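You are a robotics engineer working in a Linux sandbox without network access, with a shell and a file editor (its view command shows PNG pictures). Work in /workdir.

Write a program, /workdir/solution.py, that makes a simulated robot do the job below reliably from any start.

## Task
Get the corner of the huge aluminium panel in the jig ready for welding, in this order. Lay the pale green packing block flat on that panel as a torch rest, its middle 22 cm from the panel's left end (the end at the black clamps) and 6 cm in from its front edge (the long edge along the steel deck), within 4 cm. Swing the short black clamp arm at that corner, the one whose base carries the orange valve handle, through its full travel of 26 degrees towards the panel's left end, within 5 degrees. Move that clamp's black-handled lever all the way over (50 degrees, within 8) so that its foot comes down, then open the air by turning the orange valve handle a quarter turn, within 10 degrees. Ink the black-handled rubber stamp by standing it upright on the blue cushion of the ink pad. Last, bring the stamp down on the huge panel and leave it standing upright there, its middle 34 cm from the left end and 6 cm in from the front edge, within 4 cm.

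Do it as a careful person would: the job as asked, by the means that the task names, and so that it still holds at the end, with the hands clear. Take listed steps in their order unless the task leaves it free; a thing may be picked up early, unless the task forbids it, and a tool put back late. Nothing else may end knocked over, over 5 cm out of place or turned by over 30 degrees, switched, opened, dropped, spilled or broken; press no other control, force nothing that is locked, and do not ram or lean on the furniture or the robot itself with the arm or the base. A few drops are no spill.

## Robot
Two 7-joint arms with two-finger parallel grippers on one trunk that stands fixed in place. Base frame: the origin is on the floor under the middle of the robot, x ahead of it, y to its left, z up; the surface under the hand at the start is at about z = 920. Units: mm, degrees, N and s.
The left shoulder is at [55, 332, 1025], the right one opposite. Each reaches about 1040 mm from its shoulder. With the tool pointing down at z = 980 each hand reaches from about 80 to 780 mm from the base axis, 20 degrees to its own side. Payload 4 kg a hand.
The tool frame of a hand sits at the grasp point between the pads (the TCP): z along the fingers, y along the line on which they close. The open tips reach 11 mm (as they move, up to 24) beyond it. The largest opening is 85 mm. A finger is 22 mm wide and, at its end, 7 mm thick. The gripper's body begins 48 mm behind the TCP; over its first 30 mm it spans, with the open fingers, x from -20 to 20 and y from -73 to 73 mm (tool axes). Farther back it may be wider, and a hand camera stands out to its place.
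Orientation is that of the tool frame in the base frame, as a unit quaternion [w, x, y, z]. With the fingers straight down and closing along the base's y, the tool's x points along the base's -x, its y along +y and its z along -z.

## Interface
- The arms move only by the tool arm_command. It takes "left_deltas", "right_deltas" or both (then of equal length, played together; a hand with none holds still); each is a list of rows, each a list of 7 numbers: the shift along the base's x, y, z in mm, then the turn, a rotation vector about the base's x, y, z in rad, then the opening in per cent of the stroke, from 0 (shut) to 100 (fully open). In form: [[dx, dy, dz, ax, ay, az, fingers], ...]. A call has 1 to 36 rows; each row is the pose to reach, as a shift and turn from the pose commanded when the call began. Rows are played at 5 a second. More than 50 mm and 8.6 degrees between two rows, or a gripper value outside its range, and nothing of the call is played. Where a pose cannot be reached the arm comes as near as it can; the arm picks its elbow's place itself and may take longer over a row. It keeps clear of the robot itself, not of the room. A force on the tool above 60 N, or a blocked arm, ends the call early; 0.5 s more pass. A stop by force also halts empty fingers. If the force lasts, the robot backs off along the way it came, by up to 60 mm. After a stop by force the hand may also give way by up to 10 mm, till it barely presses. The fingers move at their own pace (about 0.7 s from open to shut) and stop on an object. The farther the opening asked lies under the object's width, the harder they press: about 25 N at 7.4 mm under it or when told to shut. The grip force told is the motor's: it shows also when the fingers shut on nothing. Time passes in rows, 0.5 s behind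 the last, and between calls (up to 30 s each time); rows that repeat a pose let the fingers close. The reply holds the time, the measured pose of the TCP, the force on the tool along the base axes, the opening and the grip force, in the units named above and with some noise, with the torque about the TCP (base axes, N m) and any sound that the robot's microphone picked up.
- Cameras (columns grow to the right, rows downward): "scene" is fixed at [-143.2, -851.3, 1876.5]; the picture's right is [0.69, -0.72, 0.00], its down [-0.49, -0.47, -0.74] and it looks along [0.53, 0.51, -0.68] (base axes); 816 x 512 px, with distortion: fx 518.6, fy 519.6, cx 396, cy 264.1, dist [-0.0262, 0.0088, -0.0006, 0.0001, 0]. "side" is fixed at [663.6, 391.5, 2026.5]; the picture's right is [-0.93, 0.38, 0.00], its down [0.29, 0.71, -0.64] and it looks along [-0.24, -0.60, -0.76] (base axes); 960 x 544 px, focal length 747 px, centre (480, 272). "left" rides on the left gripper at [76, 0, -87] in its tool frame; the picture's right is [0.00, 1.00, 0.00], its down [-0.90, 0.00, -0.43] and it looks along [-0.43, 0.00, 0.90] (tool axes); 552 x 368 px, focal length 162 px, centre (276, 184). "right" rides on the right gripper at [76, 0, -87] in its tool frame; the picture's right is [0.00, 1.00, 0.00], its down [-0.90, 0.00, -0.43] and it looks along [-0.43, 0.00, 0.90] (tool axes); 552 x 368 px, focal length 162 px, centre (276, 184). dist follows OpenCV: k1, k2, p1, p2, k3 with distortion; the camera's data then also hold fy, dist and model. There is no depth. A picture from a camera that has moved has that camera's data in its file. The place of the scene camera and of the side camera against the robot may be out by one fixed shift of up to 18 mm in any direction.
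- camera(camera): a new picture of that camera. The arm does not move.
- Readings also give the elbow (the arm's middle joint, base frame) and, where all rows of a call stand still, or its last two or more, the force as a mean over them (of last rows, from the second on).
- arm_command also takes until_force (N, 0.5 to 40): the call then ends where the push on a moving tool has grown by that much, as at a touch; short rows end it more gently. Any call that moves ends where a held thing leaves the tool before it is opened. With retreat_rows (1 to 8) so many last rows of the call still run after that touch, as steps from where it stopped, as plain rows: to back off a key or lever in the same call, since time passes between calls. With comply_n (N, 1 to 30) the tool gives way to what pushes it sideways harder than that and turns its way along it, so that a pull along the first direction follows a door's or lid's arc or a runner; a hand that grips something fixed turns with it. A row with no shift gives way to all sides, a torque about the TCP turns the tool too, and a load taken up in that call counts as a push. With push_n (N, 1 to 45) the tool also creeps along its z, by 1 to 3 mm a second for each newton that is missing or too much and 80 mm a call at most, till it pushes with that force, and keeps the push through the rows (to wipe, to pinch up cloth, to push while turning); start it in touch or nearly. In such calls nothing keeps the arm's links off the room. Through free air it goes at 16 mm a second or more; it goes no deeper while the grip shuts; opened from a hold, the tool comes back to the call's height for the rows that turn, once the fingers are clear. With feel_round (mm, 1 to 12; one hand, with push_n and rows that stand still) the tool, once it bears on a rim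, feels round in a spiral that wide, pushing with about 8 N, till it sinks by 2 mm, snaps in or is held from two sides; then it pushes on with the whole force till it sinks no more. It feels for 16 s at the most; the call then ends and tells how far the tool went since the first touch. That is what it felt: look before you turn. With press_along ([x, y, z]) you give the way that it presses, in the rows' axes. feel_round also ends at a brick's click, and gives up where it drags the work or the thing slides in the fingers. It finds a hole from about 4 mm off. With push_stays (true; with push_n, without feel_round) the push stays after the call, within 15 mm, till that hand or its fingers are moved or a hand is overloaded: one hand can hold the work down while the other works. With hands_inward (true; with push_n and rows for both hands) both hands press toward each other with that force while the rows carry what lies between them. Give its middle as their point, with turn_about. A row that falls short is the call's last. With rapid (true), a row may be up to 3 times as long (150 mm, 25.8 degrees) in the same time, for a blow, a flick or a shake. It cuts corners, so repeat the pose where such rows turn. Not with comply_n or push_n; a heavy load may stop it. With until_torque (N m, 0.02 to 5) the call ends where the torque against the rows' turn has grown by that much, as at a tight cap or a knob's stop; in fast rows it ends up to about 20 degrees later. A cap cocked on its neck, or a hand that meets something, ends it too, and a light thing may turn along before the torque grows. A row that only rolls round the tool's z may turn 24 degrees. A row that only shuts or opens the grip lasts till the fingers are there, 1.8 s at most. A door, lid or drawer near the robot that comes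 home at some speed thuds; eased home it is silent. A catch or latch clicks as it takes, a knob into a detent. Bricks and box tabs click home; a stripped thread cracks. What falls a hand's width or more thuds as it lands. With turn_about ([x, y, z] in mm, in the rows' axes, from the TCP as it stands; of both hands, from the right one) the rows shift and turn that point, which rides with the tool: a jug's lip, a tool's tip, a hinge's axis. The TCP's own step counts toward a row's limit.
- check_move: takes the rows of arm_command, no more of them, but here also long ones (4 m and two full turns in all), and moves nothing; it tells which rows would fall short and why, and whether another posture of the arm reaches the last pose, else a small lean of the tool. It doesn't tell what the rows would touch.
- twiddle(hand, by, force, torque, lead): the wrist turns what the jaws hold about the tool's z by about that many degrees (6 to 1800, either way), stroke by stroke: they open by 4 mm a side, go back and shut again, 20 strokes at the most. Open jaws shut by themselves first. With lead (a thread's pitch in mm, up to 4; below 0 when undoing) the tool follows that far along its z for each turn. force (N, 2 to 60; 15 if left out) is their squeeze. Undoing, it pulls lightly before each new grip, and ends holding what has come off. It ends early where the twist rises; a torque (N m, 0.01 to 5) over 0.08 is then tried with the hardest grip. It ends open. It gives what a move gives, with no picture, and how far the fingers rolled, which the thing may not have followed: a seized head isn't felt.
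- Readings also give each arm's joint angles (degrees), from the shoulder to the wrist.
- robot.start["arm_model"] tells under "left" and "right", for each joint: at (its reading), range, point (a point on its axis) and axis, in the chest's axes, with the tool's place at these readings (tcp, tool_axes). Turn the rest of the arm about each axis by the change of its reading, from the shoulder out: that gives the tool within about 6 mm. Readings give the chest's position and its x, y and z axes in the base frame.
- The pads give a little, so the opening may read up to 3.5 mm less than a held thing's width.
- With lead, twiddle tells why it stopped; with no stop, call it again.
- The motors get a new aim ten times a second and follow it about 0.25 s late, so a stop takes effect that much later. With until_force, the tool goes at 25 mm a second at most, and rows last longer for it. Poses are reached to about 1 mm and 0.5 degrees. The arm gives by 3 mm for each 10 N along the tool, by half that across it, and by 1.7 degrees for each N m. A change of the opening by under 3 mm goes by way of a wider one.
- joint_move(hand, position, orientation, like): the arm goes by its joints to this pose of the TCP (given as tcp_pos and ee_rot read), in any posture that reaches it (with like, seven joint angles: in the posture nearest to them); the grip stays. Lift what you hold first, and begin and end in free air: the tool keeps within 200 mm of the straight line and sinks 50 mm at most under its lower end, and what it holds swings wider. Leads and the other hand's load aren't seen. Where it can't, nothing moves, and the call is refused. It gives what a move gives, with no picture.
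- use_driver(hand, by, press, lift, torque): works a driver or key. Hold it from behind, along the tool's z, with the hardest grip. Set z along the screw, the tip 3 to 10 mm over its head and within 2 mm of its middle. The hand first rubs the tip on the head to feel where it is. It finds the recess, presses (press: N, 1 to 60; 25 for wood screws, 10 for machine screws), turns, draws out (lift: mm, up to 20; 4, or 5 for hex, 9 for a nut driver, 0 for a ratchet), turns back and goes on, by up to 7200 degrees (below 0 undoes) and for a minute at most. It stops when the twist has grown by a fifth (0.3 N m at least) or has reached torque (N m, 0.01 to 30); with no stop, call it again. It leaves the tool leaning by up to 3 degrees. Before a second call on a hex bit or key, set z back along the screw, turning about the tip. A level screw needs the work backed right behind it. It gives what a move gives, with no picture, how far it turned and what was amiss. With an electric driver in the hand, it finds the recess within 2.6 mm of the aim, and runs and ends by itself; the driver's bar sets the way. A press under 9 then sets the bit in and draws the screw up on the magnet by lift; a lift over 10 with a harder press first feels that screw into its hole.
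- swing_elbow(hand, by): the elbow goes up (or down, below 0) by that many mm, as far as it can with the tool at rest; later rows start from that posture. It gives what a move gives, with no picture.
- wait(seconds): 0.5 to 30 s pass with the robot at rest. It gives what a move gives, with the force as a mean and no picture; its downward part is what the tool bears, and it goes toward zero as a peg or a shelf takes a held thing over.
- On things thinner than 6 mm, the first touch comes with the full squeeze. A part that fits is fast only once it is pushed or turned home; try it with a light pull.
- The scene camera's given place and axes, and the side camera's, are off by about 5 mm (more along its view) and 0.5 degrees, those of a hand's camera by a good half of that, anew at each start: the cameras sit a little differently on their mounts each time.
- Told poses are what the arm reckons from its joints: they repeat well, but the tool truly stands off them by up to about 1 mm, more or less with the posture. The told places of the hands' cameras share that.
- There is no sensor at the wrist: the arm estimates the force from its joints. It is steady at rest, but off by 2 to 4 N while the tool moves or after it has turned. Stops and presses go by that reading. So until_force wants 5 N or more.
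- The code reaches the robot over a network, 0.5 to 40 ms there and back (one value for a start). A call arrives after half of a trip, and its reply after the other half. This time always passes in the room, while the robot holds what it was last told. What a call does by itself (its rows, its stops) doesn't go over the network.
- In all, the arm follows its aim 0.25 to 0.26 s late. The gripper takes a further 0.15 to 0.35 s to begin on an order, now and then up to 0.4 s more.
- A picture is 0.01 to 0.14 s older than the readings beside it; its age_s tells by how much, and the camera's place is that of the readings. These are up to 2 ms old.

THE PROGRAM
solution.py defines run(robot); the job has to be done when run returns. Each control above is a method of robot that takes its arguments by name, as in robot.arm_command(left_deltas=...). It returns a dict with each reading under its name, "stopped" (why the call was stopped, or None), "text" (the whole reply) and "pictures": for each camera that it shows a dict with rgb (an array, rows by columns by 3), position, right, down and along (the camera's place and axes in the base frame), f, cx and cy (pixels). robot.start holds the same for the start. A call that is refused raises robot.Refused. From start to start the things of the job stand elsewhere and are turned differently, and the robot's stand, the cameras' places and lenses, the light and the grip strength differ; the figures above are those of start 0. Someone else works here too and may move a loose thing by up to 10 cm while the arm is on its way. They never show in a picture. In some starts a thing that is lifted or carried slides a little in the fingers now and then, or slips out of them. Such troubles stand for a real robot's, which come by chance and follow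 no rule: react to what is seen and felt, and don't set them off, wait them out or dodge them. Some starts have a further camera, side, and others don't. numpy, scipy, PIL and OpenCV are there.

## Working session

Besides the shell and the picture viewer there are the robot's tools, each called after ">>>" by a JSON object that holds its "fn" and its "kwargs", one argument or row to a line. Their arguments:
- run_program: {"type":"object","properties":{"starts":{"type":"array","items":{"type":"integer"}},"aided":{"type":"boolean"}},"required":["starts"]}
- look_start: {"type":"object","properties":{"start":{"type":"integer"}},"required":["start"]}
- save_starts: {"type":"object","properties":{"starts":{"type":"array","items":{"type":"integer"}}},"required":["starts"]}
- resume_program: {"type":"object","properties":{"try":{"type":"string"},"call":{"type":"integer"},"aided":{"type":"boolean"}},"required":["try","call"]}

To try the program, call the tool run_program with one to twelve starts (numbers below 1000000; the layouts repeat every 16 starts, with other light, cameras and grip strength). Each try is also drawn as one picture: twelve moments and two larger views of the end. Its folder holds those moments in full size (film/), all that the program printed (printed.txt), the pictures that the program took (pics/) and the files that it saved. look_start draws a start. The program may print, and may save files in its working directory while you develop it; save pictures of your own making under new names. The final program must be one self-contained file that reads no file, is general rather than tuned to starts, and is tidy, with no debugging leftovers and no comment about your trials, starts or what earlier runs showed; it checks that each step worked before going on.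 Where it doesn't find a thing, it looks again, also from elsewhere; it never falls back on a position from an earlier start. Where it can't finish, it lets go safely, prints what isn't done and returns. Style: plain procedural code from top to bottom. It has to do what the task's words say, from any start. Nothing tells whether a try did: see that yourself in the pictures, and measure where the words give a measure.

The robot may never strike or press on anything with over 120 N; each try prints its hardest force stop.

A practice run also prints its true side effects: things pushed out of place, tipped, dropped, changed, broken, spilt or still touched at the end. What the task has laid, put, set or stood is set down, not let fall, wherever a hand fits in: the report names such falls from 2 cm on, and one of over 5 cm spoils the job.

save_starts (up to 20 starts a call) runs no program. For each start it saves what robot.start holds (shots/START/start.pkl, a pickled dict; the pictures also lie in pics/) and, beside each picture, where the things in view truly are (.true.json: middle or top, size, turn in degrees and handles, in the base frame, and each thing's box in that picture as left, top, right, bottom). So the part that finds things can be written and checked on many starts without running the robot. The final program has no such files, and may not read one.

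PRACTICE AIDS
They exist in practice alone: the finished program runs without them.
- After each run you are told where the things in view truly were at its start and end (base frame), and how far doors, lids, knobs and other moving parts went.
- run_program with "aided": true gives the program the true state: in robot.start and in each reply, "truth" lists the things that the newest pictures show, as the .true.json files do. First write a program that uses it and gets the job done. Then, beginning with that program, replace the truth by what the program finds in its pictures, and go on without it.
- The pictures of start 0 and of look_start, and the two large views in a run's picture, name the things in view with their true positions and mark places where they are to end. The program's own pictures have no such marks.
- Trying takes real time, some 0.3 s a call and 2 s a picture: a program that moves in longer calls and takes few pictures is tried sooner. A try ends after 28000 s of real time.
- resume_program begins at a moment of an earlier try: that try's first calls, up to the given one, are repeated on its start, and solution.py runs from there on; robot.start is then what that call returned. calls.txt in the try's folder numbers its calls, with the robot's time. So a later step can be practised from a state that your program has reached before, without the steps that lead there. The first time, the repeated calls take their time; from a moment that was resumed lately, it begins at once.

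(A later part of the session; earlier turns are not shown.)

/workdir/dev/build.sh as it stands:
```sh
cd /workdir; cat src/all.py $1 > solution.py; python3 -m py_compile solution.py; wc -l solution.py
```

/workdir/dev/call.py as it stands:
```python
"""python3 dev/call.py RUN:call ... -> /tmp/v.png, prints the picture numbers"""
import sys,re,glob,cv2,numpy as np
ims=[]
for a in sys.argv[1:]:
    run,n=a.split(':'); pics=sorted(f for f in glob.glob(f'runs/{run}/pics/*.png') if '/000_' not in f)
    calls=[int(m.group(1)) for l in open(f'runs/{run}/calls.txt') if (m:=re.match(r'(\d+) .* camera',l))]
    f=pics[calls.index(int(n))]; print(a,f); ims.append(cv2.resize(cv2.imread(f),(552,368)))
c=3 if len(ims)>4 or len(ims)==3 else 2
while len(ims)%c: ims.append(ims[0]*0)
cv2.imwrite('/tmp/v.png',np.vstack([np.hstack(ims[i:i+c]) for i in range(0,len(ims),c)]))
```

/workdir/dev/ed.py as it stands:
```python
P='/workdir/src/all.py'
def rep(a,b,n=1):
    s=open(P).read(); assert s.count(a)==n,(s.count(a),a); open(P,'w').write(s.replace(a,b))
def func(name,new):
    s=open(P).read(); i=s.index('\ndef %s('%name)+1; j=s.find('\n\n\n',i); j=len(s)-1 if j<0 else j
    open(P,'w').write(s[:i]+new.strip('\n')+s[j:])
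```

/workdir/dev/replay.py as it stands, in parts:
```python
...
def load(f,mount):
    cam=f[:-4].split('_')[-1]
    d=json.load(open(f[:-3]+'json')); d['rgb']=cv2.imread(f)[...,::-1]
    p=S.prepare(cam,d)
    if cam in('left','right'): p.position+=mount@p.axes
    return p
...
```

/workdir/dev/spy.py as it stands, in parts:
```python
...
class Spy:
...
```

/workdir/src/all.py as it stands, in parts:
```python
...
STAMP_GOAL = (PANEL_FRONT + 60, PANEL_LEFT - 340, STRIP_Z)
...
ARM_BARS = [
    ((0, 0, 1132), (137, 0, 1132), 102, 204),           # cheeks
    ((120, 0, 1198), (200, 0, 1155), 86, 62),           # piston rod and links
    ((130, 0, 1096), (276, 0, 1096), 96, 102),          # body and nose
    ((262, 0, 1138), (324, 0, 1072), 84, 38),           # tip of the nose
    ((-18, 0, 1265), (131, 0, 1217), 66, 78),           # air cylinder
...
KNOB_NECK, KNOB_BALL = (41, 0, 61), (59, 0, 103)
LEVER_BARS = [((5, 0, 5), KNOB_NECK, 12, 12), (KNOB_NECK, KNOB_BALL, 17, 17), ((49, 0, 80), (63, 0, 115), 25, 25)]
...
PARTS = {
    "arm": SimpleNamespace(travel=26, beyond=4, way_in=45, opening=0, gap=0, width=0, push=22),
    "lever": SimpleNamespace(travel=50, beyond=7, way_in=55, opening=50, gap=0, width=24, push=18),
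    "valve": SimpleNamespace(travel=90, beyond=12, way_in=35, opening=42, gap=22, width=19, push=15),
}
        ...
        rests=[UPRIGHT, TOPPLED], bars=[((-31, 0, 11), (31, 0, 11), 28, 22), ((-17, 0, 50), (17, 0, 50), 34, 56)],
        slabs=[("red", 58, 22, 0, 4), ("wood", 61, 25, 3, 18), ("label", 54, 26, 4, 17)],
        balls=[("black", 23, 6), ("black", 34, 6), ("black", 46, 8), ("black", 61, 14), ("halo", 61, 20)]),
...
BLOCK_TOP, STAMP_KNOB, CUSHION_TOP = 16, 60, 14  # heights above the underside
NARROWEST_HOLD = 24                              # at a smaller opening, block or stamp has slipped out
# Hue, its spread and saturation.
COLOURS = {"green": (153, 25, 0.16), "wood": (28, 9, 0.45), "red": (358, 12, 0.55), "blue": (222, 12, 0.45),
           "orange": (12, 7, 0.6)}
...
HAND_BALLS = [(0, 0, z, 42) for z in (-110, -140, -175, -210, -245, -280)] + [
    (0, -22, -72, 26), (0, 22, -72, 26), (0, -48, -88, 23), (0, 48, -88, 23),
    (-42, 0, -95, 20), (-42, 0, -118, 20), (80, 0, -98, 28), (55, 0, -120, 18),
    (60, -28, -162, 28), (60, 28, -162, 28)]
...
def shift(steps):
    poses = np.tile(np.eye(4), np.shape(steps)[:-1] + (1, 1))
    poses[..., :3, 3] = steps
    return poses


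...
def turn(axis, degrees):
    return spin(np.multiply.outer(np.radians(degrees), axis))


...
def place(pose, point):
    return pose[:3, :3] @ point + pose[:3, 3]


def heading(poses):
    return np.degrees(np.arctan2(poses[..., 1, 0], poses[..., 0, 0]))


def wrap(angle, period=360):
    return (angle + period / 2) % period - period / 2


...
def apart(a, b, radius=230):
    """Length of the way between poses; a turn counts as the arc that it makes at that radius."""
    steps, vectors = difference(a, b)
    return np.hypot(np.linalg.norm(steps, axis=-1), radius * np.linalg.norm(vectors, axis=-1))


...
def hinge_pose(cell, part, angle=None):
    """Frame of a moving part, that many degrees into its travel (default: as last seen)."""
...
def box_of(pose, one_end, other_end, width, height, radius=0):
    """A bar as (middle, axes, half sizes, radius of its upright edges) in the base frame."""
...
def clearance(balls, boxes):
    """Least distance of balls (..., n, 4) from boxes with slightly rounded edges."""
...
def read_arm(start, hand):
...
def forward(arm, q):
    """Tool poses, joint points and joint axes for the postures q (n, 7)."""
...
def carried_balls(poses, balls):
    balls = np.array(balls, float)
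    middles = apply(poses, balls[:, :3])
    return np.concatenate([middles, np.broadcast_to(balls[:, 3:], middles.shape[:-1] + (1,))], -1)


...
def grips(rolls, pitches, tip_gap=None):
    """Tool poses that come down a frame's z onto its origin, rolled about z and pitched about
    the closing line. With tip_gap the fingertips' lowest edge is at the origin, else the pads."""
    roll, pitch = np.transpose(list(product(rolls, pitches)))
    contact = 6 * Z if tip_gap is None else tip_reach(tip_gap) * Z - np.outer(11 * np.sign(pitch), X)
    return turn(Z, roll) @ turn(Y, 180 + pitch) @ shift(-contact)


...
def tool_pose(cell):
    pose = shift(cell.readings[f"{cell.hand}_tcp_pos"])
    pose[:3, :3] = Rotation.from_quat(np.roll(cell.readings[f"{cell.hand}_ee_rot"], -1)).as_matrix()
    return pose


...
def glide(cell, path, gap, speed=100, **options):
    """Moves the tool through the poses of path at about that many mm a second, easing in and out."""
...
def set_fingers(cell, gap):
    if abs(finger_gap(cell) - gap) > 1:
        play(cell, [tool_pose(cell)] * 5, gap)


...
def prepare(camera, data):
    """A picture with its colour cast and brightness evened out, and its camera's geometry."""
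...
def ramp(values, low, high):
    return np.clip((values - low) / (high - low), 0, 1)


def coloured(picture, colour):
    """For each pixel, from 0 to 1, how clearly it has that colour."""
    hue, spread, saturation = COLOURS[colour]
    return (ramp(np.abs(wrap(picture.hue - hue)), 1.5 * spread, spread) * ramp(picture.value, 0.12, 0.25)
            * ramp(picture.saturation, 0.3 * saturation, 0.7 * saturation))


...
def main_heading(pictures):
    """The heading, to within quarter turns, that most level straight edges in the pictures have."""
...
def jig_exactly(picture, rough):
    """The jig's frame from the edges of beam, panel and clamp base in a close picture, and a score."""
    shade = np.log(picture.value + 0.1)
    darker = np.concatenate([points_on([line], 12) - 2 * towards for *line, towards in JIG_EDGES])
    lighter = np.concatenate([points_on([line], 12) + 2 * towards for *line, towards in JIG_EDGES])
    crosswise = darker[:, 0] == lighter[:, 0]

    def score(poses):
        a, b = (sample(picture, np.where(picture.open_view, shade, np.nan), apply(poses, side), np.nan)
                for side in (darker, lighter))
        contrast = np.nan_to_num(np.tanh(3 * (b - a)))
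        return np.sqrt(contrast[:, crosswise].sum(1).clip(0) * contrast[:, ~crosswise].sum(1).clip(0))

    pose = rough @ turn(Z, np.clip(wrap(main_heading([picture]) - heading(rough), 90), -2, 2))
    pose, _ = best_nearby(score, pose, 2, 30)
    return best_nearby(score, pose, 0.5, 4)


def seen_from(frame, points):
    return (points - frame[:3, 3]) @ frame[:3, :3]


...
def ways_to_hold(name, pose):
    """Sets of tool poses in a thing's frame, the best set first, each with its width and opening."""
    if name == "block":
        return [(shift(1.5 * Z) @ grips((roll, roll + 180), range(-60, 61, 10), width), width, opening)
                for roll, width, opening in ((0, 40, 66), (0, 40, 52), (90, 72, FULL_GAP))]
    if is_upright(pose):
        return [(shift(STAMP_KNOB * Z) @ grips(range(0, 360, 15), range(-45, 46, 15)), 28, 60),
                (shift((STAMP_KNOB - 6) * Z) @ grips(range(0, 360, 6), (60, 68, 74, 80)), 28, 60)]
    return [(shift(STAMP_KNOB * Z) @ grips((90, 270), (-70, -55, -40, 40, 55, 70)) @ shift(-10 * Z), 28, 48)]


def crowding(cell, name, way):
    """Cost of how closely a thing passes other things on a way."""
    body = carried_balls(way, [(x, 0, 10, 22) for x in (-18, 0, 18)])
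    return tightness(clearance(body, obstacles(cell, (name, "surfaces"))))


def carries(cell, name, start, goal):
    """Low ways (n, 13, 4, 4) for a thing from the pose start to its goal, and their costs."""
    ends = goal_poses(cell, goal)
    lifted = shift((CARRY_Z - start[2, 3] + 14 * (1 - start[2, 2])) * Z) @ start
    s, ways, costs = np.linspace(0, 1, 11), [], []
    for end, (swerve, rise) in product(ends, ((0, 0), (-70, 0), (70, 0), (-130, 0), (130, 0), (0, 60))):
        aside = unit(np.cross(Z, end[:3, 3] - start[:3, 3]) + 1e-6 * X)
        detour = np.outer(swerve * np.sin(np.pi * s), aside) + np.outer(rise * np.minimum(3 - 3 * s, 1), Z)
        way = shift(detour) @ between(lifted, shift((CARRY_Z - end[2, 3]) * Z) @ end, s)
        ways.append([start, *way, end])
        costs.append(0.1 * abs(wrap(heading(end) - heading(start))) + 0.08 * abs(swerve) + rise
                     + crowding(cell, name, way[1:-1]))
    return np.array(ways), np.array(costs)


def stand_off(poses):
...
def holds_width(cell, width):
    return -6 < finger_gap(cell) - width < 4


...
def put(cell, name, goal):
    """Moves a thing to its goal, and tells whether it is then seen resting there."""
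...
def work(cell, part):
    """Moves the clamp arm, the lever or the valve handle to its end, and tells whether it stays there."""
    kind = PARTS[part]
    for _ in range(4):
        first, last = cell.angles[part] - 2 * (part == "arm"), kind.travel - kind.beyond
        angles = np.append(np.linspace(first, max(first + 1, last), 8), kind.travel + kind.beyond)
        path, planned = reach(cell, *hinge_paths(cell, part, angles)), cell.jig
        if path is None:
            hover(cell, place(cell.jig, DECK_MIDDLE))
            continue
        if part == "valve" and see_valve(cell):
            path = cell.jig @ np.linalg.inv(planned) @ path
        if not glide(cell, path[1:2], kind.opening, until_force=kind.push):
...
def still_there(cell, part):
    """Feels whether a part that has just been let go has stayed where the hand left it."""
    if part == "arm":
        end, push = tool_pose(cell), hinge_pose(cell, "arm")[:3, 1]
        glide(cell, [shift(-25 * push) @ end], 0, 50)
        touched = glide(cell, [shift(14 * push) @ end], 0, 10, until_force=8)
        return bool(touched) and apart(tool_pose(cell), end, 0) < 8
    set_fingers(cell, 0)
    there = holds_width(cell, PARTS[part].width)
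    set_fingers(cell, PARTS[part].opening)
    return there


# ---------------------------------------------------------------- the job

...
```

```bash
cd /workdir && sed -n '/put block -> True/,/work arm/p' runs/025_start113/log.txt | cut -c1-190; python3 dev/call.py 025_start113:182 025_start113:183 025_start113:181 025_start113:185
```

```text
put block -> True
plan (1008, 11) lean 46
   # 45 arm_c  13 t 136.2 p [11.0, 858.8, 1110.3] F [-0.9, 0.2, -2.0] gap 85.3 q [-140, 46, -58, 57, -4, 89, 28] cpu 4.1
   # 46 arm_c  10 t 138.7 p [3.6, 863.6, 1137.2] F [-1.4, 1.8, 1.5] gap 85.3 q [-135, 40, -44, 53, -12, 92, -16] 
   # 47 arm_c  9 t 141.1 p [-1.4, 872.8, 1111.4] F [-0.5, 1.4, 2.5] gap 85.3 q [-129, 44, -34, 48, -17, 98, -57] 
   # 48 arm_c  10 t 143.6 p [27.5, 871.2, 1094.5] F [-3.3, 3.1, 2.3] gap 85.3 q [-120, 50, -25, 38, -23, 109, -107] 
   # 49 arm_c  11 t 146.3 p [166.0, 844.3, 1156.9] F [-4.9, 4.6, 3.5] gap 85.3 q [-108, 41, -20, 45, -32, 107, -159] 
   # 50 arm_c  5 t 148.8 p [165.2, 845.0, 1157.3] F [-7.5, 5.0, 3.5] gap 0.0 q [-108, 41, -20, 44, -32, 107, -159] 
   # 51 arm_c  4 22 t 150.3 p [165.3, 844.5, 1157.9] F [-1.9, 2.0, 1.0] gap 0.0 q [-108, 40, -19, 45, -32, 107, -159]  stopped in row 2 (left hand): the force on the tool changed by as much 
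   # 52 arm_c  11 22 t 151.8 p [165.5, 844.7, 1158.0] F [-0.9, 3.2, 0.0] gap 0.0 q [-108, 40, -19, 46, -33, 106, -159]  stopped in row 5 (left hand): the force on the tool changed by as much
stroke -> 0.5728643216080402
   # 53 arm_c  4 t 153.2 p [177.2, 866.8, 1157.4] F [0.4, -1.4, 0.7] gap 0.0 q [-105, 44, -18, 38, -33, 109, -163] 
   # 54 arm_c  21 8 t 157.9 p [158.7, 832.2, 1158.0] F [-0.2, 1.9, -0.7] gap 0.0 q [-109, 38, -18, 50, -33, 105, -157] 
still_there arm -> False
   # 55 arm_c  5 t 159.4 p [127.2, 839.8, 1189.3] F [0.7, 1.5, -0.6] gap 0.0 q [-110, 41, -17, 38, -34, 114, -161] 
plan (1008, 11) lean 46
   # 56 arm_c  8 t 163.3 p [164.4, 841.4, 1158.5] F [-1.2, 2.6, 0.5] gap 0.0 q [-108, 40, -18, 46, -33, 107, -159] cpu 1.6
   # 57 arm_c  4 22 t 164.7 p [165.0, 841.5, 1158.9] F [-1.6, 1.0, 0.6] gap 0.0 q [-108, 40, -18, 46, -33, 107, -158]  stopped in row 2 (left hand): the force on the tool changed by as much 
   # 58 arm_c  11 22 t 166.2 p [164.5, 841.0, 1158.9] F [0.0, 1.3, 1.7] gap 0.0 q [-108, 39, -17, 48, -34, 105, -159]  stopped in row 5 (left hand): the force on the tool changed by as much 
stroke -> 1.2575945051892625
   # 59 arm_c  4 t 167.6 p [176.2, 864.5, 1157.8] F [1.3, -0.4, 0.6] gap 0.0 q [-105, 43, -16, 40, -34, 108, -162] 
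   # 60 arm_c  22 8 t 170.8 p [167.4, 845.9, 1158.8] F [-0.2, 1.5, 0.7] gap 0.0 q [-107, 39, -16, 47, -34, 106, -159]  stopped in row 14 (left hand): the force on the tool changed by as much
still_there arm -> True
   # 61 arm_c  5 t 172.4 p [135.6, 853.0, 1189.6] F [-0.5, 2.0, -0.6] gap 0.0 q [-108, 43, -16, 34, -36, 115, -163] 
plan (1008, 11) lean 46
   # 62 arm_c  8 t 177.1 p [161.5, 842.0, 1156.0] F [0.0, 9.9, -2.6] gap 0.0 q [-107, 39, -15, 48, -35, 106, -158] cpu 2.6
   # 63 arm_c  4 22 t 179.5 p [188.2, 830.6, 1133.5] F [-6.3, 7.0, 9.6] gap 0.0 q [-106, 37, -16, 56, -34, 100, -156] 
   # 64 arm_c  6 22 t 181.2 p [180.8, 822.2, 1133.5] F [-8.7, 18.7, 21.7] gap 0.0 q [-108, 34, -16, 61, -35, 97, -155] 
   # 65 arm_c  6 22 t 182.9 p [170.2, 806.3, 1133.5] F [-17.2, 20.1, 33.1] gap 0.0 q [-110, 30, -15, 68, -36, 94, -155] 
   # 66 arm_c  5 22 t 184.5 p [162.5, 794.1, 1133.3] F [-15.7, 16.7, 34.9] gap 0.0 q [-112, 27, -14, 73, -38, 92, -154] 
   # 67 arm_c  6 22 t 186.2 p [154.6, 779.2, 1133.4] F [-9.7, 13.3, 28.3] gap 0.0 q [-114, 23, -13, 78, -39, 90, -153] 
   # 68 arm_c  6 22 t 187.9 p [148.0, 765.0, 1133.3] F [-3.6, 9.8, 15.1] gap 0.0 q [-115, 20, -12, 82, -40, 89, -153] 
   # 69 arm_c  6 22 t 189.7 p [141.1, 750.6, 1135.2] F [2.9, 7.0, -1.4] gap 0.0 q [-117, 16, -11, 87, -41, 87, -152] 
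   # 70 arm_c  6 22 t 191.4 p [131.0, 736.7, 1142.9] F [1.5, 6.2, -2.3] gap 0.0 q [-119, 13, -9, 90, -42, 87, -152] 
   # 71 arm_c  36 12 t 195.8 p [127.1, 723.7, 1143.3] F [0.4, 3.4, 0.6] gap 0.0 q [-120, 10, -8, 95, -43, 85, -152]  stopped in row 19 (left hand): the force on the tool changed by as much a
stroke -> 24.74752870942932
   # 72 arm_c  4 t 197.1 p [129.7, 748.5, 1142.6] F [-0.2, -1.6, -1.1] gap 0.0 q [-118, 13, -8, 90, -43, 85, -155] 
   # 73 arm_c  21 8 t 200.5 p [127.1, 723.6, 1143.2] F [-0.8, 3.9, 2.9] gap 0.0 q [-119, 10, -7, 94, -43, 86, -152]  stopped in row 15 (left hand): the force on the tool changed by as much a
still_there arm -> True
   # 74 arm_c  5 t 202.1 p [96.0, 716.7, 1174.1] F [0.9, 2.8, 1.7] gap 0.0 q [-122, 10, -4, 88, -43, 94, -152] 
work arm -> True
025_start113:182 runs/025_start113/pics/213_scene.png
025_start113:183 runs/025_start113/pics/214_side.png
025_start113:181 runs/025_start113/pics/212_left.png
025_start113:185 runs/025_start113/pics/216_left.png
```

View /tmp/v.png

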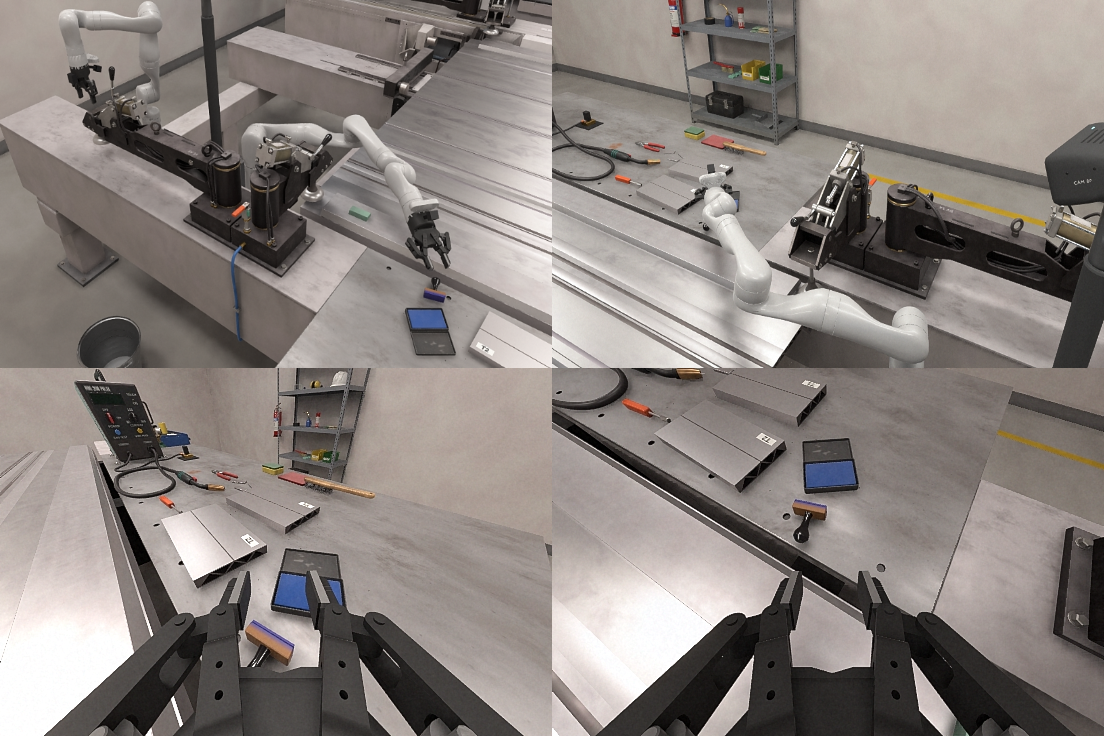

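```bash
cd /workdir && ls runs/025_start113/film runs/025_start113/pics | head -120 | tr '\n' ' '; sed -n 48,66p runs/025_start113/calls.txt | cut -c1-200; cat dev/call.py
```

```text
runs/025_start113/film: 00_0s.png 01_50s.png 02_76s.png 03_121s.png 04_144s.png 05_172s.png 06_220s.png 07_262s.png 08_313s.png 09_374s.png 10_426s.png 11_461s.png  runs/025_start113/pics: 000_left.json 000_left.png 000_right.json 000_right.png 000_scene.json 000_scene.png 000_side.json 000_side.png 007_left.json 007_left.png 008_left.json 008_left.png 009_left.json 009_left.png 020_left.json 020_left.png 022_left.json 022_left.png 025_left.json 025_left.png 027_left.json 027_left.png 035_left.json 035_left.png 039_left.json 039_left.png 041_left.json 041_left.png 044_left.json 044_left.png 046_left.json 046_left.png 055_left.json 055_left.png 125_left.json 125_left.png 144_left.json 144_left.png 145_left.json 145_left.png 146_left.json 146_left.png 157_left.json 157_left.png 159_left.json 159_left.png 162_left.json 162_left.png 164_left.json 164_left.png 179_left.json 179_left.png 180_scene.json 180_scene.png 185_left.json 185_left.png 186_scene.json 186_scene.png 188_left.json 188_left.png 189_left.json 189_left.png 190_left.json 190_left.png 196_left.json 196_left.png 198_left.json 198_left.png 200_left.json 200_left.png 202_left.json 202_left.png 212_left.json 212_left.png 213_scene.json 213_scene.png 214_side.json 214_side.png 216_left.json 216_left.png 218_left.json 218_left.png 220_left.json 220_left.png 222_left.json 222_left.png 224_left.json 224_left.png 226_left.json 226_left.png 229_left.json 229_left.png 231_left.json 231_left.png 233_left.json 233_left.png 48 143.6 s arm_command
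49 146.3 s arm_command
50 148.8 s arm_command
51 150.3 s arm_command
52 151.8 s arm_command
53 153.2 s arm_command
54 157.9 s arm_command
55 159.4 s arm_command
56 163.3 s arm_command
57 164.7 s arm_command
58 166.2 s arm_command
59 167.6 s arm_command
60 170.8 s arm_command
61 172.4 s arm_command
62 177.1 s arm_command
63 179.5 s arm_command
64 181.2 s arm_command
65 182.9 s arm_command
66 184.5 s arm_command
"""python3 dev/call.py RUN:call ... -> /tmp/v.png, prints the picture numbers"""
import sys,re,glob,cv2,numpy as np
ims=[]
for a in sys.argv[1:]:
    run,n=a.split(':'); pics=sorted(f for f in glob.glob(f'runs/{run}/pics/*.png') if '/000_' not in f)
    calls=[int(m.group(1)) for l in open(f'runs/{run}/calls.txt') if (m:=re.match(r'(\d+) .* camera',l))]
    f=pics[calls.index(int(n))]; print(a,f); ims.append(cv2.resize(cv2.imread(f),(552,368)))
c=3 if len(ims)>4 or len(ims)==3 else 2
while len(ims)%c: ims.append(ims[0]*0)
cv2.imwrite('/tmp/v.png',np.vstack([np.hstack(ims[i:i+c]) for i in range(0,len(ims),c)]))
```

View /workdir/runs/025_start113/film.png

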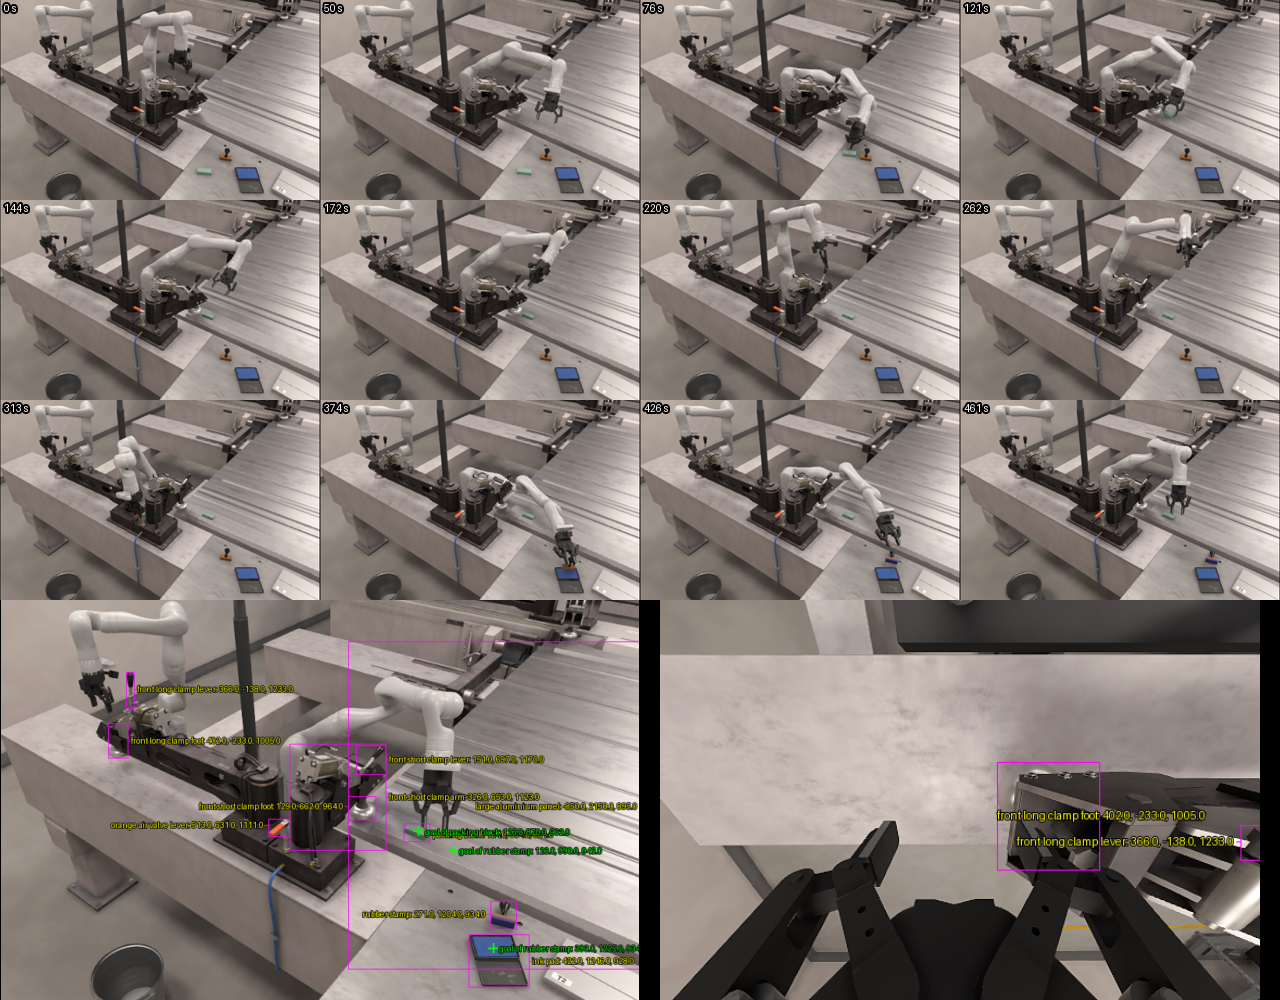

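```bash
cd /workdir && python3 -c "
import cv2,numpy as np
a=cv2.imread('runs/025_start113/film/05_172s.png'); print(a.shape)
h,w=a.shape[:2]
c=a[int(h*.08):int(h*.7),int(w*.4):int(w*.85)]
cv2.imwrite('/tmp/v.png',cv2.resize(c,None,fx=3,fy=3,interpolation=cv2.INTER_CUBIC))"; ls dev; ls runs | grep -E "start(1|17|33|49|65|81|97)$"
```

```text
(400, 640, 3)
aided.py
aside.py
ba.pkl
ba.py
brief.sh
build.sh
c.png
c2.png
call.py
chain.py
col.py
crops.py
dbg.py
drop.py
ed.py
exp1.py
feas.py
kin.py
lib.py
m1.png
m2.png
m3.png
mont.py
names.py
o1.py
o2.py
o3.py
o4.py
off1.py
off2.py
ov.py
overlay.py
replay.py
show.py
slides.py
spy.py
sum.sh
summ.py
summ2.py
t_jig.py
t_mount.py
t_see.py
003_start1
014_start1
015_start1
016_start1
017_start1
018_start17
019_start1
```

View /tmp/v.png

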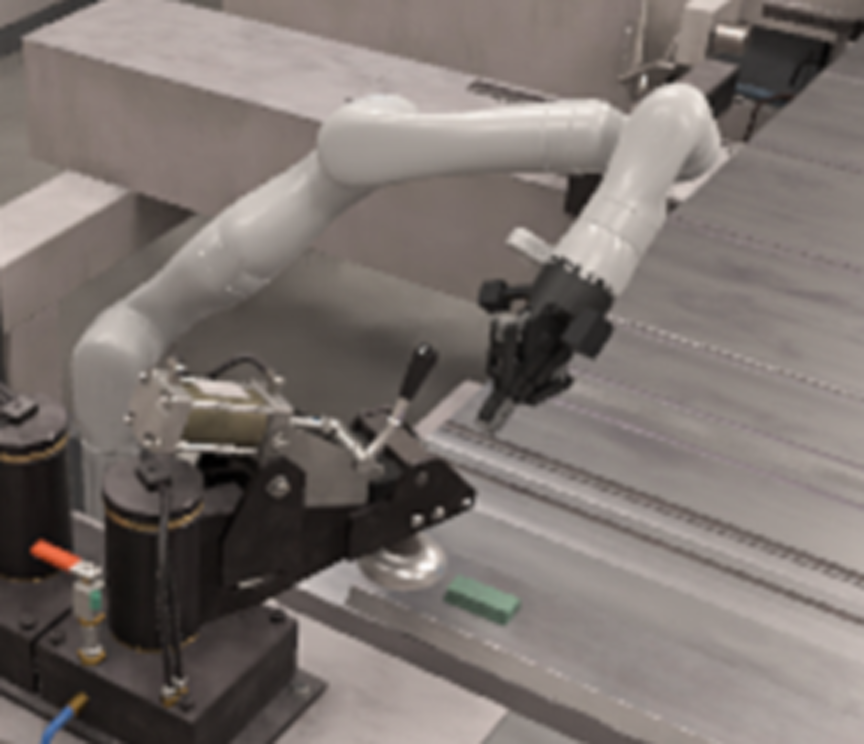

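```bash
cd /workdir && ls shots | tr '\n' ' '; cat > /tmp/c.py <<'E'
import sys,pickle,numpy as np
sys.path.insert(0,'src')
import all as S
from all import *
st=pickle.load(open('shots/1/start.pkl','rb'))
arm=read_arm(st,'left')
cell=SimpleNamespace(jig=shift([411,650,0])@turn(Z,180),angles=dict(arm=0,lever=0,valve=0))
np.set_printoptions(suppress=True,precision=0,linewidth=200)
for n,p,q,a in [(49,[166.0, 844.3, 1156.9],[-108, 41, -20, 45, -32, 107, -159],0),(51,[165.3, 844.5, 1157.9],[-108, 40, -19, 45, -32, 107, -159],0),(57,[165.0, 841.5, 1158.9],[-108, 40, -18, 46, -33, 107, -158],0),(63,[188.2, 830.6, 1133.5],[-106, 37, -16, 56, -34, 100, -156],0),(65,[170.2, 806.3, 1133.5],[-110, 30, -15, 68, -36, 94, -155],6),(67,[154.6, 779.2, 1133.4],[-114, 23, -13, 78, -39, 90, -153],13),(69,[141.1, 750.6, 1135.2],[-117, 16, -11, 87, -41, 87, -152],20)]:
    q=np.radians(np.array(q)+0.5*np.sign(q))
    T,pts,ax=forward(arm,q[None]); T=T[0]; e=T[:3,3]-p; T[:3,3]=p
    cell.angles['arm']=a
    L=hinge_pose(cell,'lever')
    print(n,'fk err',e,'knob top in tool',seen_from(T,place(L,(63,0,115))),'ball',seen_from(T,place(L,KNOB_BALL)),'room lever',clearance(carried_balls(T,HAND_BALLS),[box_of(L,*b) for b in LEVER_BARS]),'arm',clearance(carried_balls(T,HAND_BALLS),[box_of(hinge_pose(cell,'arm'),*b) for b in ARM_BARS]),'elbow',pts[0,3],'wrist',pts[0,5], 'tip in arm',seen_from(hinge_pose(cell,'arm'),place(T,24*Z)))
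print(np.degrees(arm.low),np.degrees(arm.high))
E
python3 /tmp/c.py; grep "^jig" runs/025_start113/log.txt
```

```text
0 1 10 11 12 13 14 15 16 17 18 19 2 20 21 22 23 24 25 26 27 28 29 3 30 31 33 4 49 5 6 65 7 8 81 9 49 fk err [ 2. -1.  0.] knob top in tool [   6. -119.  -53.] ball [   8. -113.  -42.] room lever 44.70794 arm 73.43531 elbow [ -33.  591. 1341.] wrist [ -49.  904. 1369.] tip in arm [ 291.  -57. 1140.]
51 fk err [-2. -2.  4.] knob top in tool [   6. -118.  -55.] ball [   8. -112.  -44.] room lever 42.981102 arm 74.38701 elbow [ -32.  586. 1346.] wrist [ -51.  898. 1378.] tip in arm [ 292.  -57. 1141.]
57 fk err [-2. -1. -1.] knob top in tool [   4. -117.  -53.] ball [   6. -111.  -42.] room lever 42.974747 arm 74.25293 elbow [ -32.  586. 1346.] wrist [ -54.  899. 1372.] tip in arm [ 291.  -54. 1142.]
63 fk err [ 1. -0. -2.] knob top in tool [   2. -117.  -89.] ball [   4. -111.  -78.] room lever 27.003792 arm 38.28543 elbow [ -18.  573. 1360.] wrist [ -27.  887. 1346.] tip in arm [ 265.  -56. 1117.]
65 fk err [ 5. -1. -3.] knob top in tool [   3. -116.  -89.] ball [   4. -111.  -78.] room lever 26.85365 arm 38.440514 elbow [ -20.  527. 1388.] wrist [ -46.  837. 1345.] tip in arm [ 266.  -56. 1117.]
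67 fk err [2. 1. 3.] knob top in tool [   4. -116.  -90.] ball [   6. -110.  -79.] room lever 26.428417 arm 38.234642 elbow [ -14.  479. 1411.] wrist [ -67.  783. 1350.] tip in arm [ 265.  -60. 1117.]
69 fk err [ 4. -0.  4.] knob top in tool [   6. -114.  -90.] ball [   8. -109.  -79.] room lever 25.357533 arm 40.67826 elbow [   0.  433. 1429.] wrist [ -76.  728. 1355.] tip in arm [ 265.  -63. 1118.]
[-175. -126. -175.    2. -175. -117. -175.] [175. 126. 175. 145. 175. 117. 175.]
jig [400. 645.] -179.85 score 2.1 err [-11.  -5.]
jig [414.5 649. ] -178.70 score 40.7 err [ 3.5 -1. ]
```

```bash
cd /workdir && for f in runs/01[89]_* runs/02*; do [ -f $f/log.txt ] && echo "$(basename $f) $(grep '^jig' $f/log.txt | sed -E 's/jig \[[^]]*\] //; s/score//; s/  +/ /g' | tr '\n' '|')"; done; cat dev/t_jig.py | head -40; sed -n 1,40p dev/replay.py
```

```text
018_start17 179.75 2.1 err [-1. 30.]|-179.80 42.9 err [-2. 0.]|
019_start1 -179.90 2.1 err [19. 10.]|179.55 36.6 err [-3. 0.5]|
019_start11 0.30 2.1 err [ 1. -10.]|-0.25 46.7 err [6. 0.5]|
019_start4 -0.00 1.6 err [-19. -15.]|0.15 50.5 err [-4.5 1.5]|
019_start6 -0.25 1.6 err [-9. -5.]|0.10 54.6 err [-1.5 0.5]|
020_start101 -0.15 1.7 err [ -4. -15.]|-0.25 43.7 err [-1.5 -1. ]|
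020_start103 0.15 1.9 err [-14. -10.]|0.15 52.4 err [ 0.5 -0.5]|
020_start104 0.15 1.9 err [ 1. 10.]|0.15 42.4 err [-4. 0.]|
020_start105 -0.15 2.0 err [6. 5.]|-0.35 61.4 err [1. 2.5]|
020_start106 0.15 2.0 err [6. 0.]|-0.40 52.5 err [ 5. -4.]|
020_start108 -0.20 1.6 err [-19. 10.]|0.20 51.6 err [-0.5 -2. ]|
020_start109 -0.20 1.5 err [ 6. -15.]|-0.15 70.8 err [-2.5 -0.5]|
020_start110 0.35 2.3 err [ -4. -25.]|0.35 46.5 err [-0.5 0. ]|
020_start111 0.05 1.9 err [ 1. -25.]|0.20 72.1 err [-1.5 -0.5]|
020_start96 0.45 2.2 err [-4. 0.]|0.05 48.0 err [ 4. -1.]|
020_start98 0.10 1.9 err [-9. 20.]|-0.20 45.1 err [4. 1.5]|
020_start99 -0.05 1.7 err [ 1. 20.]|-0.25 45.7 err [ 4. -1.]|
021_start101 -0.15 1.7 err [ -4. -15.]|-0.15 44.3 err [-1.5 -0.5]|
021_start103 0.15 1.9 err [-14. -10.]|0.15 53.8 err [0. 0.]|
021_start98 0.10 1.9 err [-9. 20.]|-0.20 45.1 err [2.5 1.5]|
021_start99 -0.05 1.7 err [ 1. 20.]|-0.15 46.0 err [ 3.5 -1. ]|
022_start101 -0.15 1.7 err [ -4. -15.]|-0.25 43.7 err [-0.5 -1. ]|
022_start103 0.15 1.9 err [-14. -10.]|0.10 51.0 err [0.5 0. ]|
022_start98 0.10 1.9 err [-9. 20.]|-0.30 45.9 err [2.5 1.5]|
022_start99 -0.05 1.7 err [ 1. 20.]|-0.25 46.0 err [ 4.5 -1.5]|
023_start103 0.15 1.9 err [-14. -10.]|0.30 53.2 err [ 0. -0.5]|
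023_start99 -0.05 1.7 err [ 1. 20.]|-0.20 46.1 err [ 3.5 -1.5]|
024_start99 -0.05 1.7 err [ 1. 20.]|-0.20 45.9 err [ 4. -1.5]|
025_start112 0.10 2.7 err [ 1. -25.]|0.35 44.4 err [-1.5 1.5]|
025_start113 -179.85 2.1 err [-11. -5.]|-178.70 40.7 err [ 3.5 -1. ]|
025_start114 -0.45 1.8 err [-4. -5.]|0.20 46.2 err [-0.5 -2.5]|
025_start116 0.10 1.8 err [ 6. 10.]|-0.25 55.7 err [ 0.5 -1.5]|
025_start118 0.15 1.7 err [-4. 15.]|0.25 49.0 err [ 0. -0.5]|
025_start123 -0.45 2.2 err [6. 5.]|-0.55 47.5 err [ 5. -2.]|
025_start126 0.50 1.8 err [21. 30.]|-0.30 42.8 err [1.5 0. ]|
025_start127 0.20 2.0 err [-14. -30.]|0.20 57.0 err [ 2. -2.]|
import sys,time; sys.path.insert(0,'/workdir/dev')
from lib import load,allshots,jigT
exec(open('src/a_head.py').read()+open('src/b_move.py').read()+open('src/c_see.py').read())
np.set_printoptions(suppress=True,linewidth=200,precision=1)
for s in allshots()[int(sys.argv[1])::2]:
    d,t=load(s); R,P=jigT(t); T=shift(P); T[:3,:3]=R; out=[]
    for cams in (('scene','side','left','right'),('scene','left','right')):
        t0=time.time(); pics=[prepare(k,c) for k,c in d['pictures'].items() if k in cams]
        p,sc=jig_roughly(pics); out.append('%5.0f %5.0f yaw %5.1f sc %.2f'%(*(p[:2,3]-P[:2]),wrap(heading(p)-heading(T)),sc))
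    print('%3d'%s,*out,'%.1fs'%(time.time()-t0),sep=' | ')
"""replay spot() on the hand pictures of spied runs: python3 dev/replay.py src glob... """
import sys,re,glob,json,cv2,numpy as np,importlib.util,os
from types import SimpleNamespace
from multiprocessing import Pool
spec=importlib.util.spec_from_file_location('S',sys.argv[1]); S=importlib.util.module_from_spec(spec); spec.loader.exec_module(S)
nums=lambda s:[float(x) for x in re.findall(r'-?\d+\.?\d*',s)]
def cases(run):
    pics=sorted(f for f in glob.glob(run+'/pics/*.png') if '/000_' not in f); k=-1; jig=None; mount=np.zeros(3); pad=None; out=[]
    for l in open(run+'/log.txt'):
        if re.match(r' +# \d+ camera',l): k+=1
        elif l.startswith('jig'): v=nums(l); jig=S.shift([v[0],v[1],0])@S.turn(S.Z,v[2])
        elif l.startswith('mount'): mount=np.array(nums(l))
        elif l.startswith('spot') and k>=0:
            name=l.split()[1]; v=nums(l); t=nums(l[l.index('(['):]) if '([' in l else None
            if name=='pad' and 'NOT' not in l and ('left' in pics[k] or 'right' in pics[k]): pad=S.shift(v[:3])@S.turn(S.Z,v[3])
            if t is None: t=[v[0],v[1],v[2]+{'stamp':37,'block':8,'pad':14}[name],v[3],0]
            if 'aside' not in l and name!='pad': out.append((pics[k],name,jig,mount,pad,t))
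    c=SimpleNamespace(jig=jig,things={}); S.spot(c,'pad',load(pics[1],mount))
    return [(f,n,j,m,c.things.get('pad') if p is None else p,t) for f,n,j,m,p,t in out]
def load(f,mount):
    cam=f[:-4].split('_')[-1]
    d=json.load(open(f[:-3]+'json')); d['rgb']=cv2.imread(f)[...,::-1]
    p=S.prepare(cam,d)
    if cam in('left','right'): p.position+=mount@p.axes
    return p
def one(c):
    f,name,jig,mount,pad,t=c; p=load(f,mount)
    cell=SimpleNamespace(jig=jig,things={} if pad is None else {'pad':pad})
    if not S.spot(cell,name,p): return (f,name,t,None)
    P=cell.things[name]; c=S.place(P,{'stamp':37,'block':8}[name]*S.Z)
    return (f,name,t,(np.linalg.norm(c-t[:3]),np.degrees(np.arccos(min(P[2,2],1))),cell.fit,S.fit_thing.debug))
if __name__=='__main__':
    cs=[c for g in sys.argv[2:] for r in sorted(glob.glob('runs/'+g)) for c in cases(r)]
    cs=cs[::int(os.environ.get('STEP',1))]
    res=Pool(2).map(one,cs); seen={}
    for kind in('block','stamp'):
      for odd in (0,1):
        rr=[r for r in res if r[1]==kind and (r[2][4]>5)==odd]; ok=[r[3] for r in rr if r[3]]
        if ok: print(kind,'tilted' if odd else 'level',len(rr),'unseen',len(rr)-len(ok),'err>8:',sum(o[0]>8 for o in ok),'fit pct',np.percentile([o[2] for o in ok],(5,50)).round(2),'err med %.1f'%np.median([o[0] for o in ok]))
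    for f,name,t,r in res:
```

```bash
cd /workdir && cat > /tmp/c.py <<'E'
import sys,json,cv2,numpy as np
sys.path.insert(0,'src')
from all import *
for f,box in (('runs/025_start113/pics/212_left.png',(240,245,300,300)),('runs/025_start113/pics/216_left.png',(235,125,280,155)),('runs/025_start113/pics/213_scene.png',(620,398,665,425)),('runs/025_start113/pics/216_left.png',(255,95,300,118))):
    d=json.load(open(f[:-3]+'json')); d['rgb']=cv2.imread(f)[...,::-1]
    p=prepare(f[:-4].split('_')[-1],d); s=np.s_[box[1]:box[3],box[0]:box[2]]
    m=(p.saturation[s]>0.35)&(p.hue[s]>200)&(p.hue[s]<320)
    print(f,d['rgb'].shape,m.sum(),[np.percentile(x[s][m],(10,50,90)).round(2) for x in (p.hue,p.saturation,p.value)] if m.any() else '')
import pickle
arm=read_arm(pickle.load(open('shots/1/start.pkl','rb')),'left'); print(arm.points[1],np.linalg.norm(arm.points[[3, 5]] - arm.points[[1, 3]], axis=1))
E
python3 /tmp/c.py; cat dev/aided.py | head -30
```

```text
runs/025_start113/pics/212_left.png (368, 552, 3) 137 [array([240.75, 241.93, 243.68]), array([0.36, 0.42, 0.46]), array([0.84, 0.91, 0.97])]
runs/025_start113/pics/216_left.png (368, 552, 3) 15 [array([246.89, 249.57, 250.95]), array([0.36, 0.37, 0.38]), array([0.75, 0.77, 0.8 ])]
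runs/025_start113/pics/213_scene.png (512, 816, 3) 277 [array([243.6 , 244.96, 247.12]), array([0.41, 0.53, 0.56]), array([0.39, 0.49, 0.87])]
runs/025_start113/pics/216_left.png (368, 552, 3) 1027 [array([221.1 , 221.94, 222.69]), array([0.51, 0.56, 0.58]), array([0.86, 0.92, 0.93])]
[  55.8  333.4 1024.8] [420.79954848 314.37915007]
def truth_pose(cell,name):
    cell.robot.camera(camera=cell.hand)
    t=cell.robot.truth
    if name=='pad':
        x=t['ink pad top']; return shift(np.array(x['top'])-14*Z)@turn(Z,x['yaw'])
    x=t[{'block':'packing block','stamp':'rubber stamp'}[name]]; print(x)
    return shift([*x['centre'][:2],x['foot_top_z'][0]])@turn(Z,x['yaw'])
def truth_angle(cell,part):
    cell.robot.camera(camera=cell.hand)
    t=cell.robot.truth
    print('angles',[t[k]['now'] for k in('front short clamp arm','front short clamp lever','orange air valve lever')])
    return {'arm':t['front short clamp arm']['now']+26,'lever':t['front short clamp lever']['now'],'valve':t['orange air valve lever']['now']}[part]

def carries_of(cell,name,rest,goal,spins):
    body={'block':[(x,0,8,24) for x in(-20,0,20)],'stamp':[(-18,0,11,19),(18,0,11,19)]}[name]
    tall=obstacles(cell,(name,'surfaces','pad'))
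    low=max(goal[2,3],DECK_Z+16)+14
    carries=[];cc=[]
    s=np.linspace(0,1,11)
    for sp,swerve in product(spins,[0,-70,70,-130,130]):
        end=goal@turn(Z,sp)
        a=shift((low-rest[2,3])*Z)@rest; b=shift((low-end[2,3])*Z)@end
        side=unit(np.cross(Z,b[:3,3]-a[:3,3])+1e-6*X)
        way=shift(np.outer(swerve*np.sin(np.pi*s),side))@between(a,b,s)
        c=np.array([rest,*way,end]); carries.append(c)
        cc.append(0.1*abs(wrap(heading(rest)-heading(end)))+0.08*abs(swerve)+tightness(clearance(carried_balls(c[2:-2],body),tall)))
    carries=np.array(carries); cc=np.array(cc); ok=cc<BLOCKED
    return carries[ok],cc[ok]

def transfer_paths(cell,name,goal,spins):
```

```bash
cd /workdir && PYTHONPATH=dev python3 - <<'E'
from ed import *
rep('''turn(Z, np.clip(wrap(main_heading([picture]) - heading(rough), 90), -2, 2))''','''turn(Z, np.clip(wrap(main_heading([picture]) - heading(rough), 90) / 2, -0.5, 0.5))''')
rep('''cell.angles[part] - 2 * (part == "arm")''','''cell.angles[part] - 5 * (part == "arm")''')
rep('''        touched = glide(cell, [shift(14 * push) @ end], 0, 10, until_force=8)
        return bool(touched) and apart(tool_pose(cell), end, 0) < 8
    set_fingers(cell, 0)
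    there = holds_width(cell, PARTS[part].width)
    set_fingers(cell, PARTS[part].opening)
    return there
''','''        touched = glide(cell, [shift(14 * push) @ end], 0, 10, until_force=8)
        there = bool(touched) and apart(tool_pose(cell), end, 0) < 8
        glide(cell, [shift(-20 * push) @ end], 0, 50)
    else:
        set_fingers(cell, 0)
        there = holds_width(cell, PARTS[part].width)
        set_fingers(cell, PARTS[part].opening)
    return there
''')
rep('''        ways.append([start, *way, end])
        costs.append(0.1 * abs(wrap(heading(end) - heading(start))) + 0.08 * abs(swerve) + rise
                     + crowding(cell, name, way[1:-1]))
''','''        ways.append([start, *way, end])
        # A thing fits through the slot between deck and panel only if it lies along it.
        along_slot = (end[:3, 0] @ cell.jig[:3, 1]) ** 4
        costs.append(0.1 * abs(wrap(heading(end) - heading(start))) + 0.08 * abs(swerve) + rise + 30 * along_slot
                     + crowding(cell, name, way[1:-1]))
''')
rep('''    return [(shift(STAMP_KNOB * Z) @ grips((90, 270), (-70, -55, -40, 40, 55, 70)) @ shift(-10 * Z), 28, 48)]
''','''    holds = grips((90, 270), (-70, -55, -40, 40, 55, 70)) @ shift(-10 * Z)
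    return [(np.vstack(shift(STAMP_KNOB * Z) @ turn(Y, skews)[:, None] @ holds), 28, 48)
            for skews in ([0], [-30, -15, 15, 30])]
''')
rep('''slabs=[("red", 58''','''slabs=[("rubber", 58''')
rep('''# Hue, its spread and saturation.
COLOURS = {"green": (153, 25, 0.16), "wood": (28, 9, 0.45), "red": (358, 12, 0.55), "blue": (222, 12, 0.45),''','''# Hue, its spread and saturation. The stamp's rubber is red, or violet once it is inked.
COLOURS = {"green": (153, 25, 0.16), "wood": (28, 9, 0.45), "rubber": (307, 63, 0.55), "blue": (222, 12, 0.45),''')
rep('''    return (ramp(np.abs(wrap(picture.hue - hue)), 1.5 * spread, spread) * ramp(picture.value, 0.12, 0.25)
            * ramp(picture.saturation, 0.3 * saturation, 0.7 * saturation))''','''    return (ramp(np.abs(wrap(picture.hue - hue)) - spread, min(spread / 2, 12), 0) * ramp(picture.value, 0.12, 0.25)
            * ramp(picture.saturation, 0.3 * saturation, 0.7 * saturation))''')
E
cat > dev/resume.py <<'E'


# ---- resume wrapper (layout 1, after the valve)
def run(robot):
    global SPY
    import pickle
    print(sorted(robot.start))
    SPY=Spy(robot)
    st=robot.start
    cell = SimpleNamespace(robot=SPY, readings=dict(st), random=np.random.default_rng(0), hand='left', hold=None,
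        arms={hand: read_arm(st, hand) for hand in ("left", "right")},
        mount_errors={camera: np.zeros(3) for camera in ('left','right','scene','side')},
        jig=shift([412,650,0])@turn(Z,180), doubt=0, things={'pad':shift([393,1225,920])@turn(Z,-54),'block':shift([124,864,943])@turn(Z,-89)}, angles=dict(arm=26,lever=50,valve=90))
    cell.mount_errors['left']+=MOUNT
    print(put(cell,'stamp',STAMP_GOAL))
E
echo "MOUNT=np.array($(grep '^mount' runs/025_start113/log.txt | sed -E 's/mount \[ */[/; s/ +\]/]/; s/ +/,/g'))" >> dev/resume.py; tail -1 dev/resume.py; sh dev/build.sh "dev/spy.py dev/resume.py"
```

```text
MOUNT=np.array([-1.8,-0.8,3.2])
1245 solution.py
```

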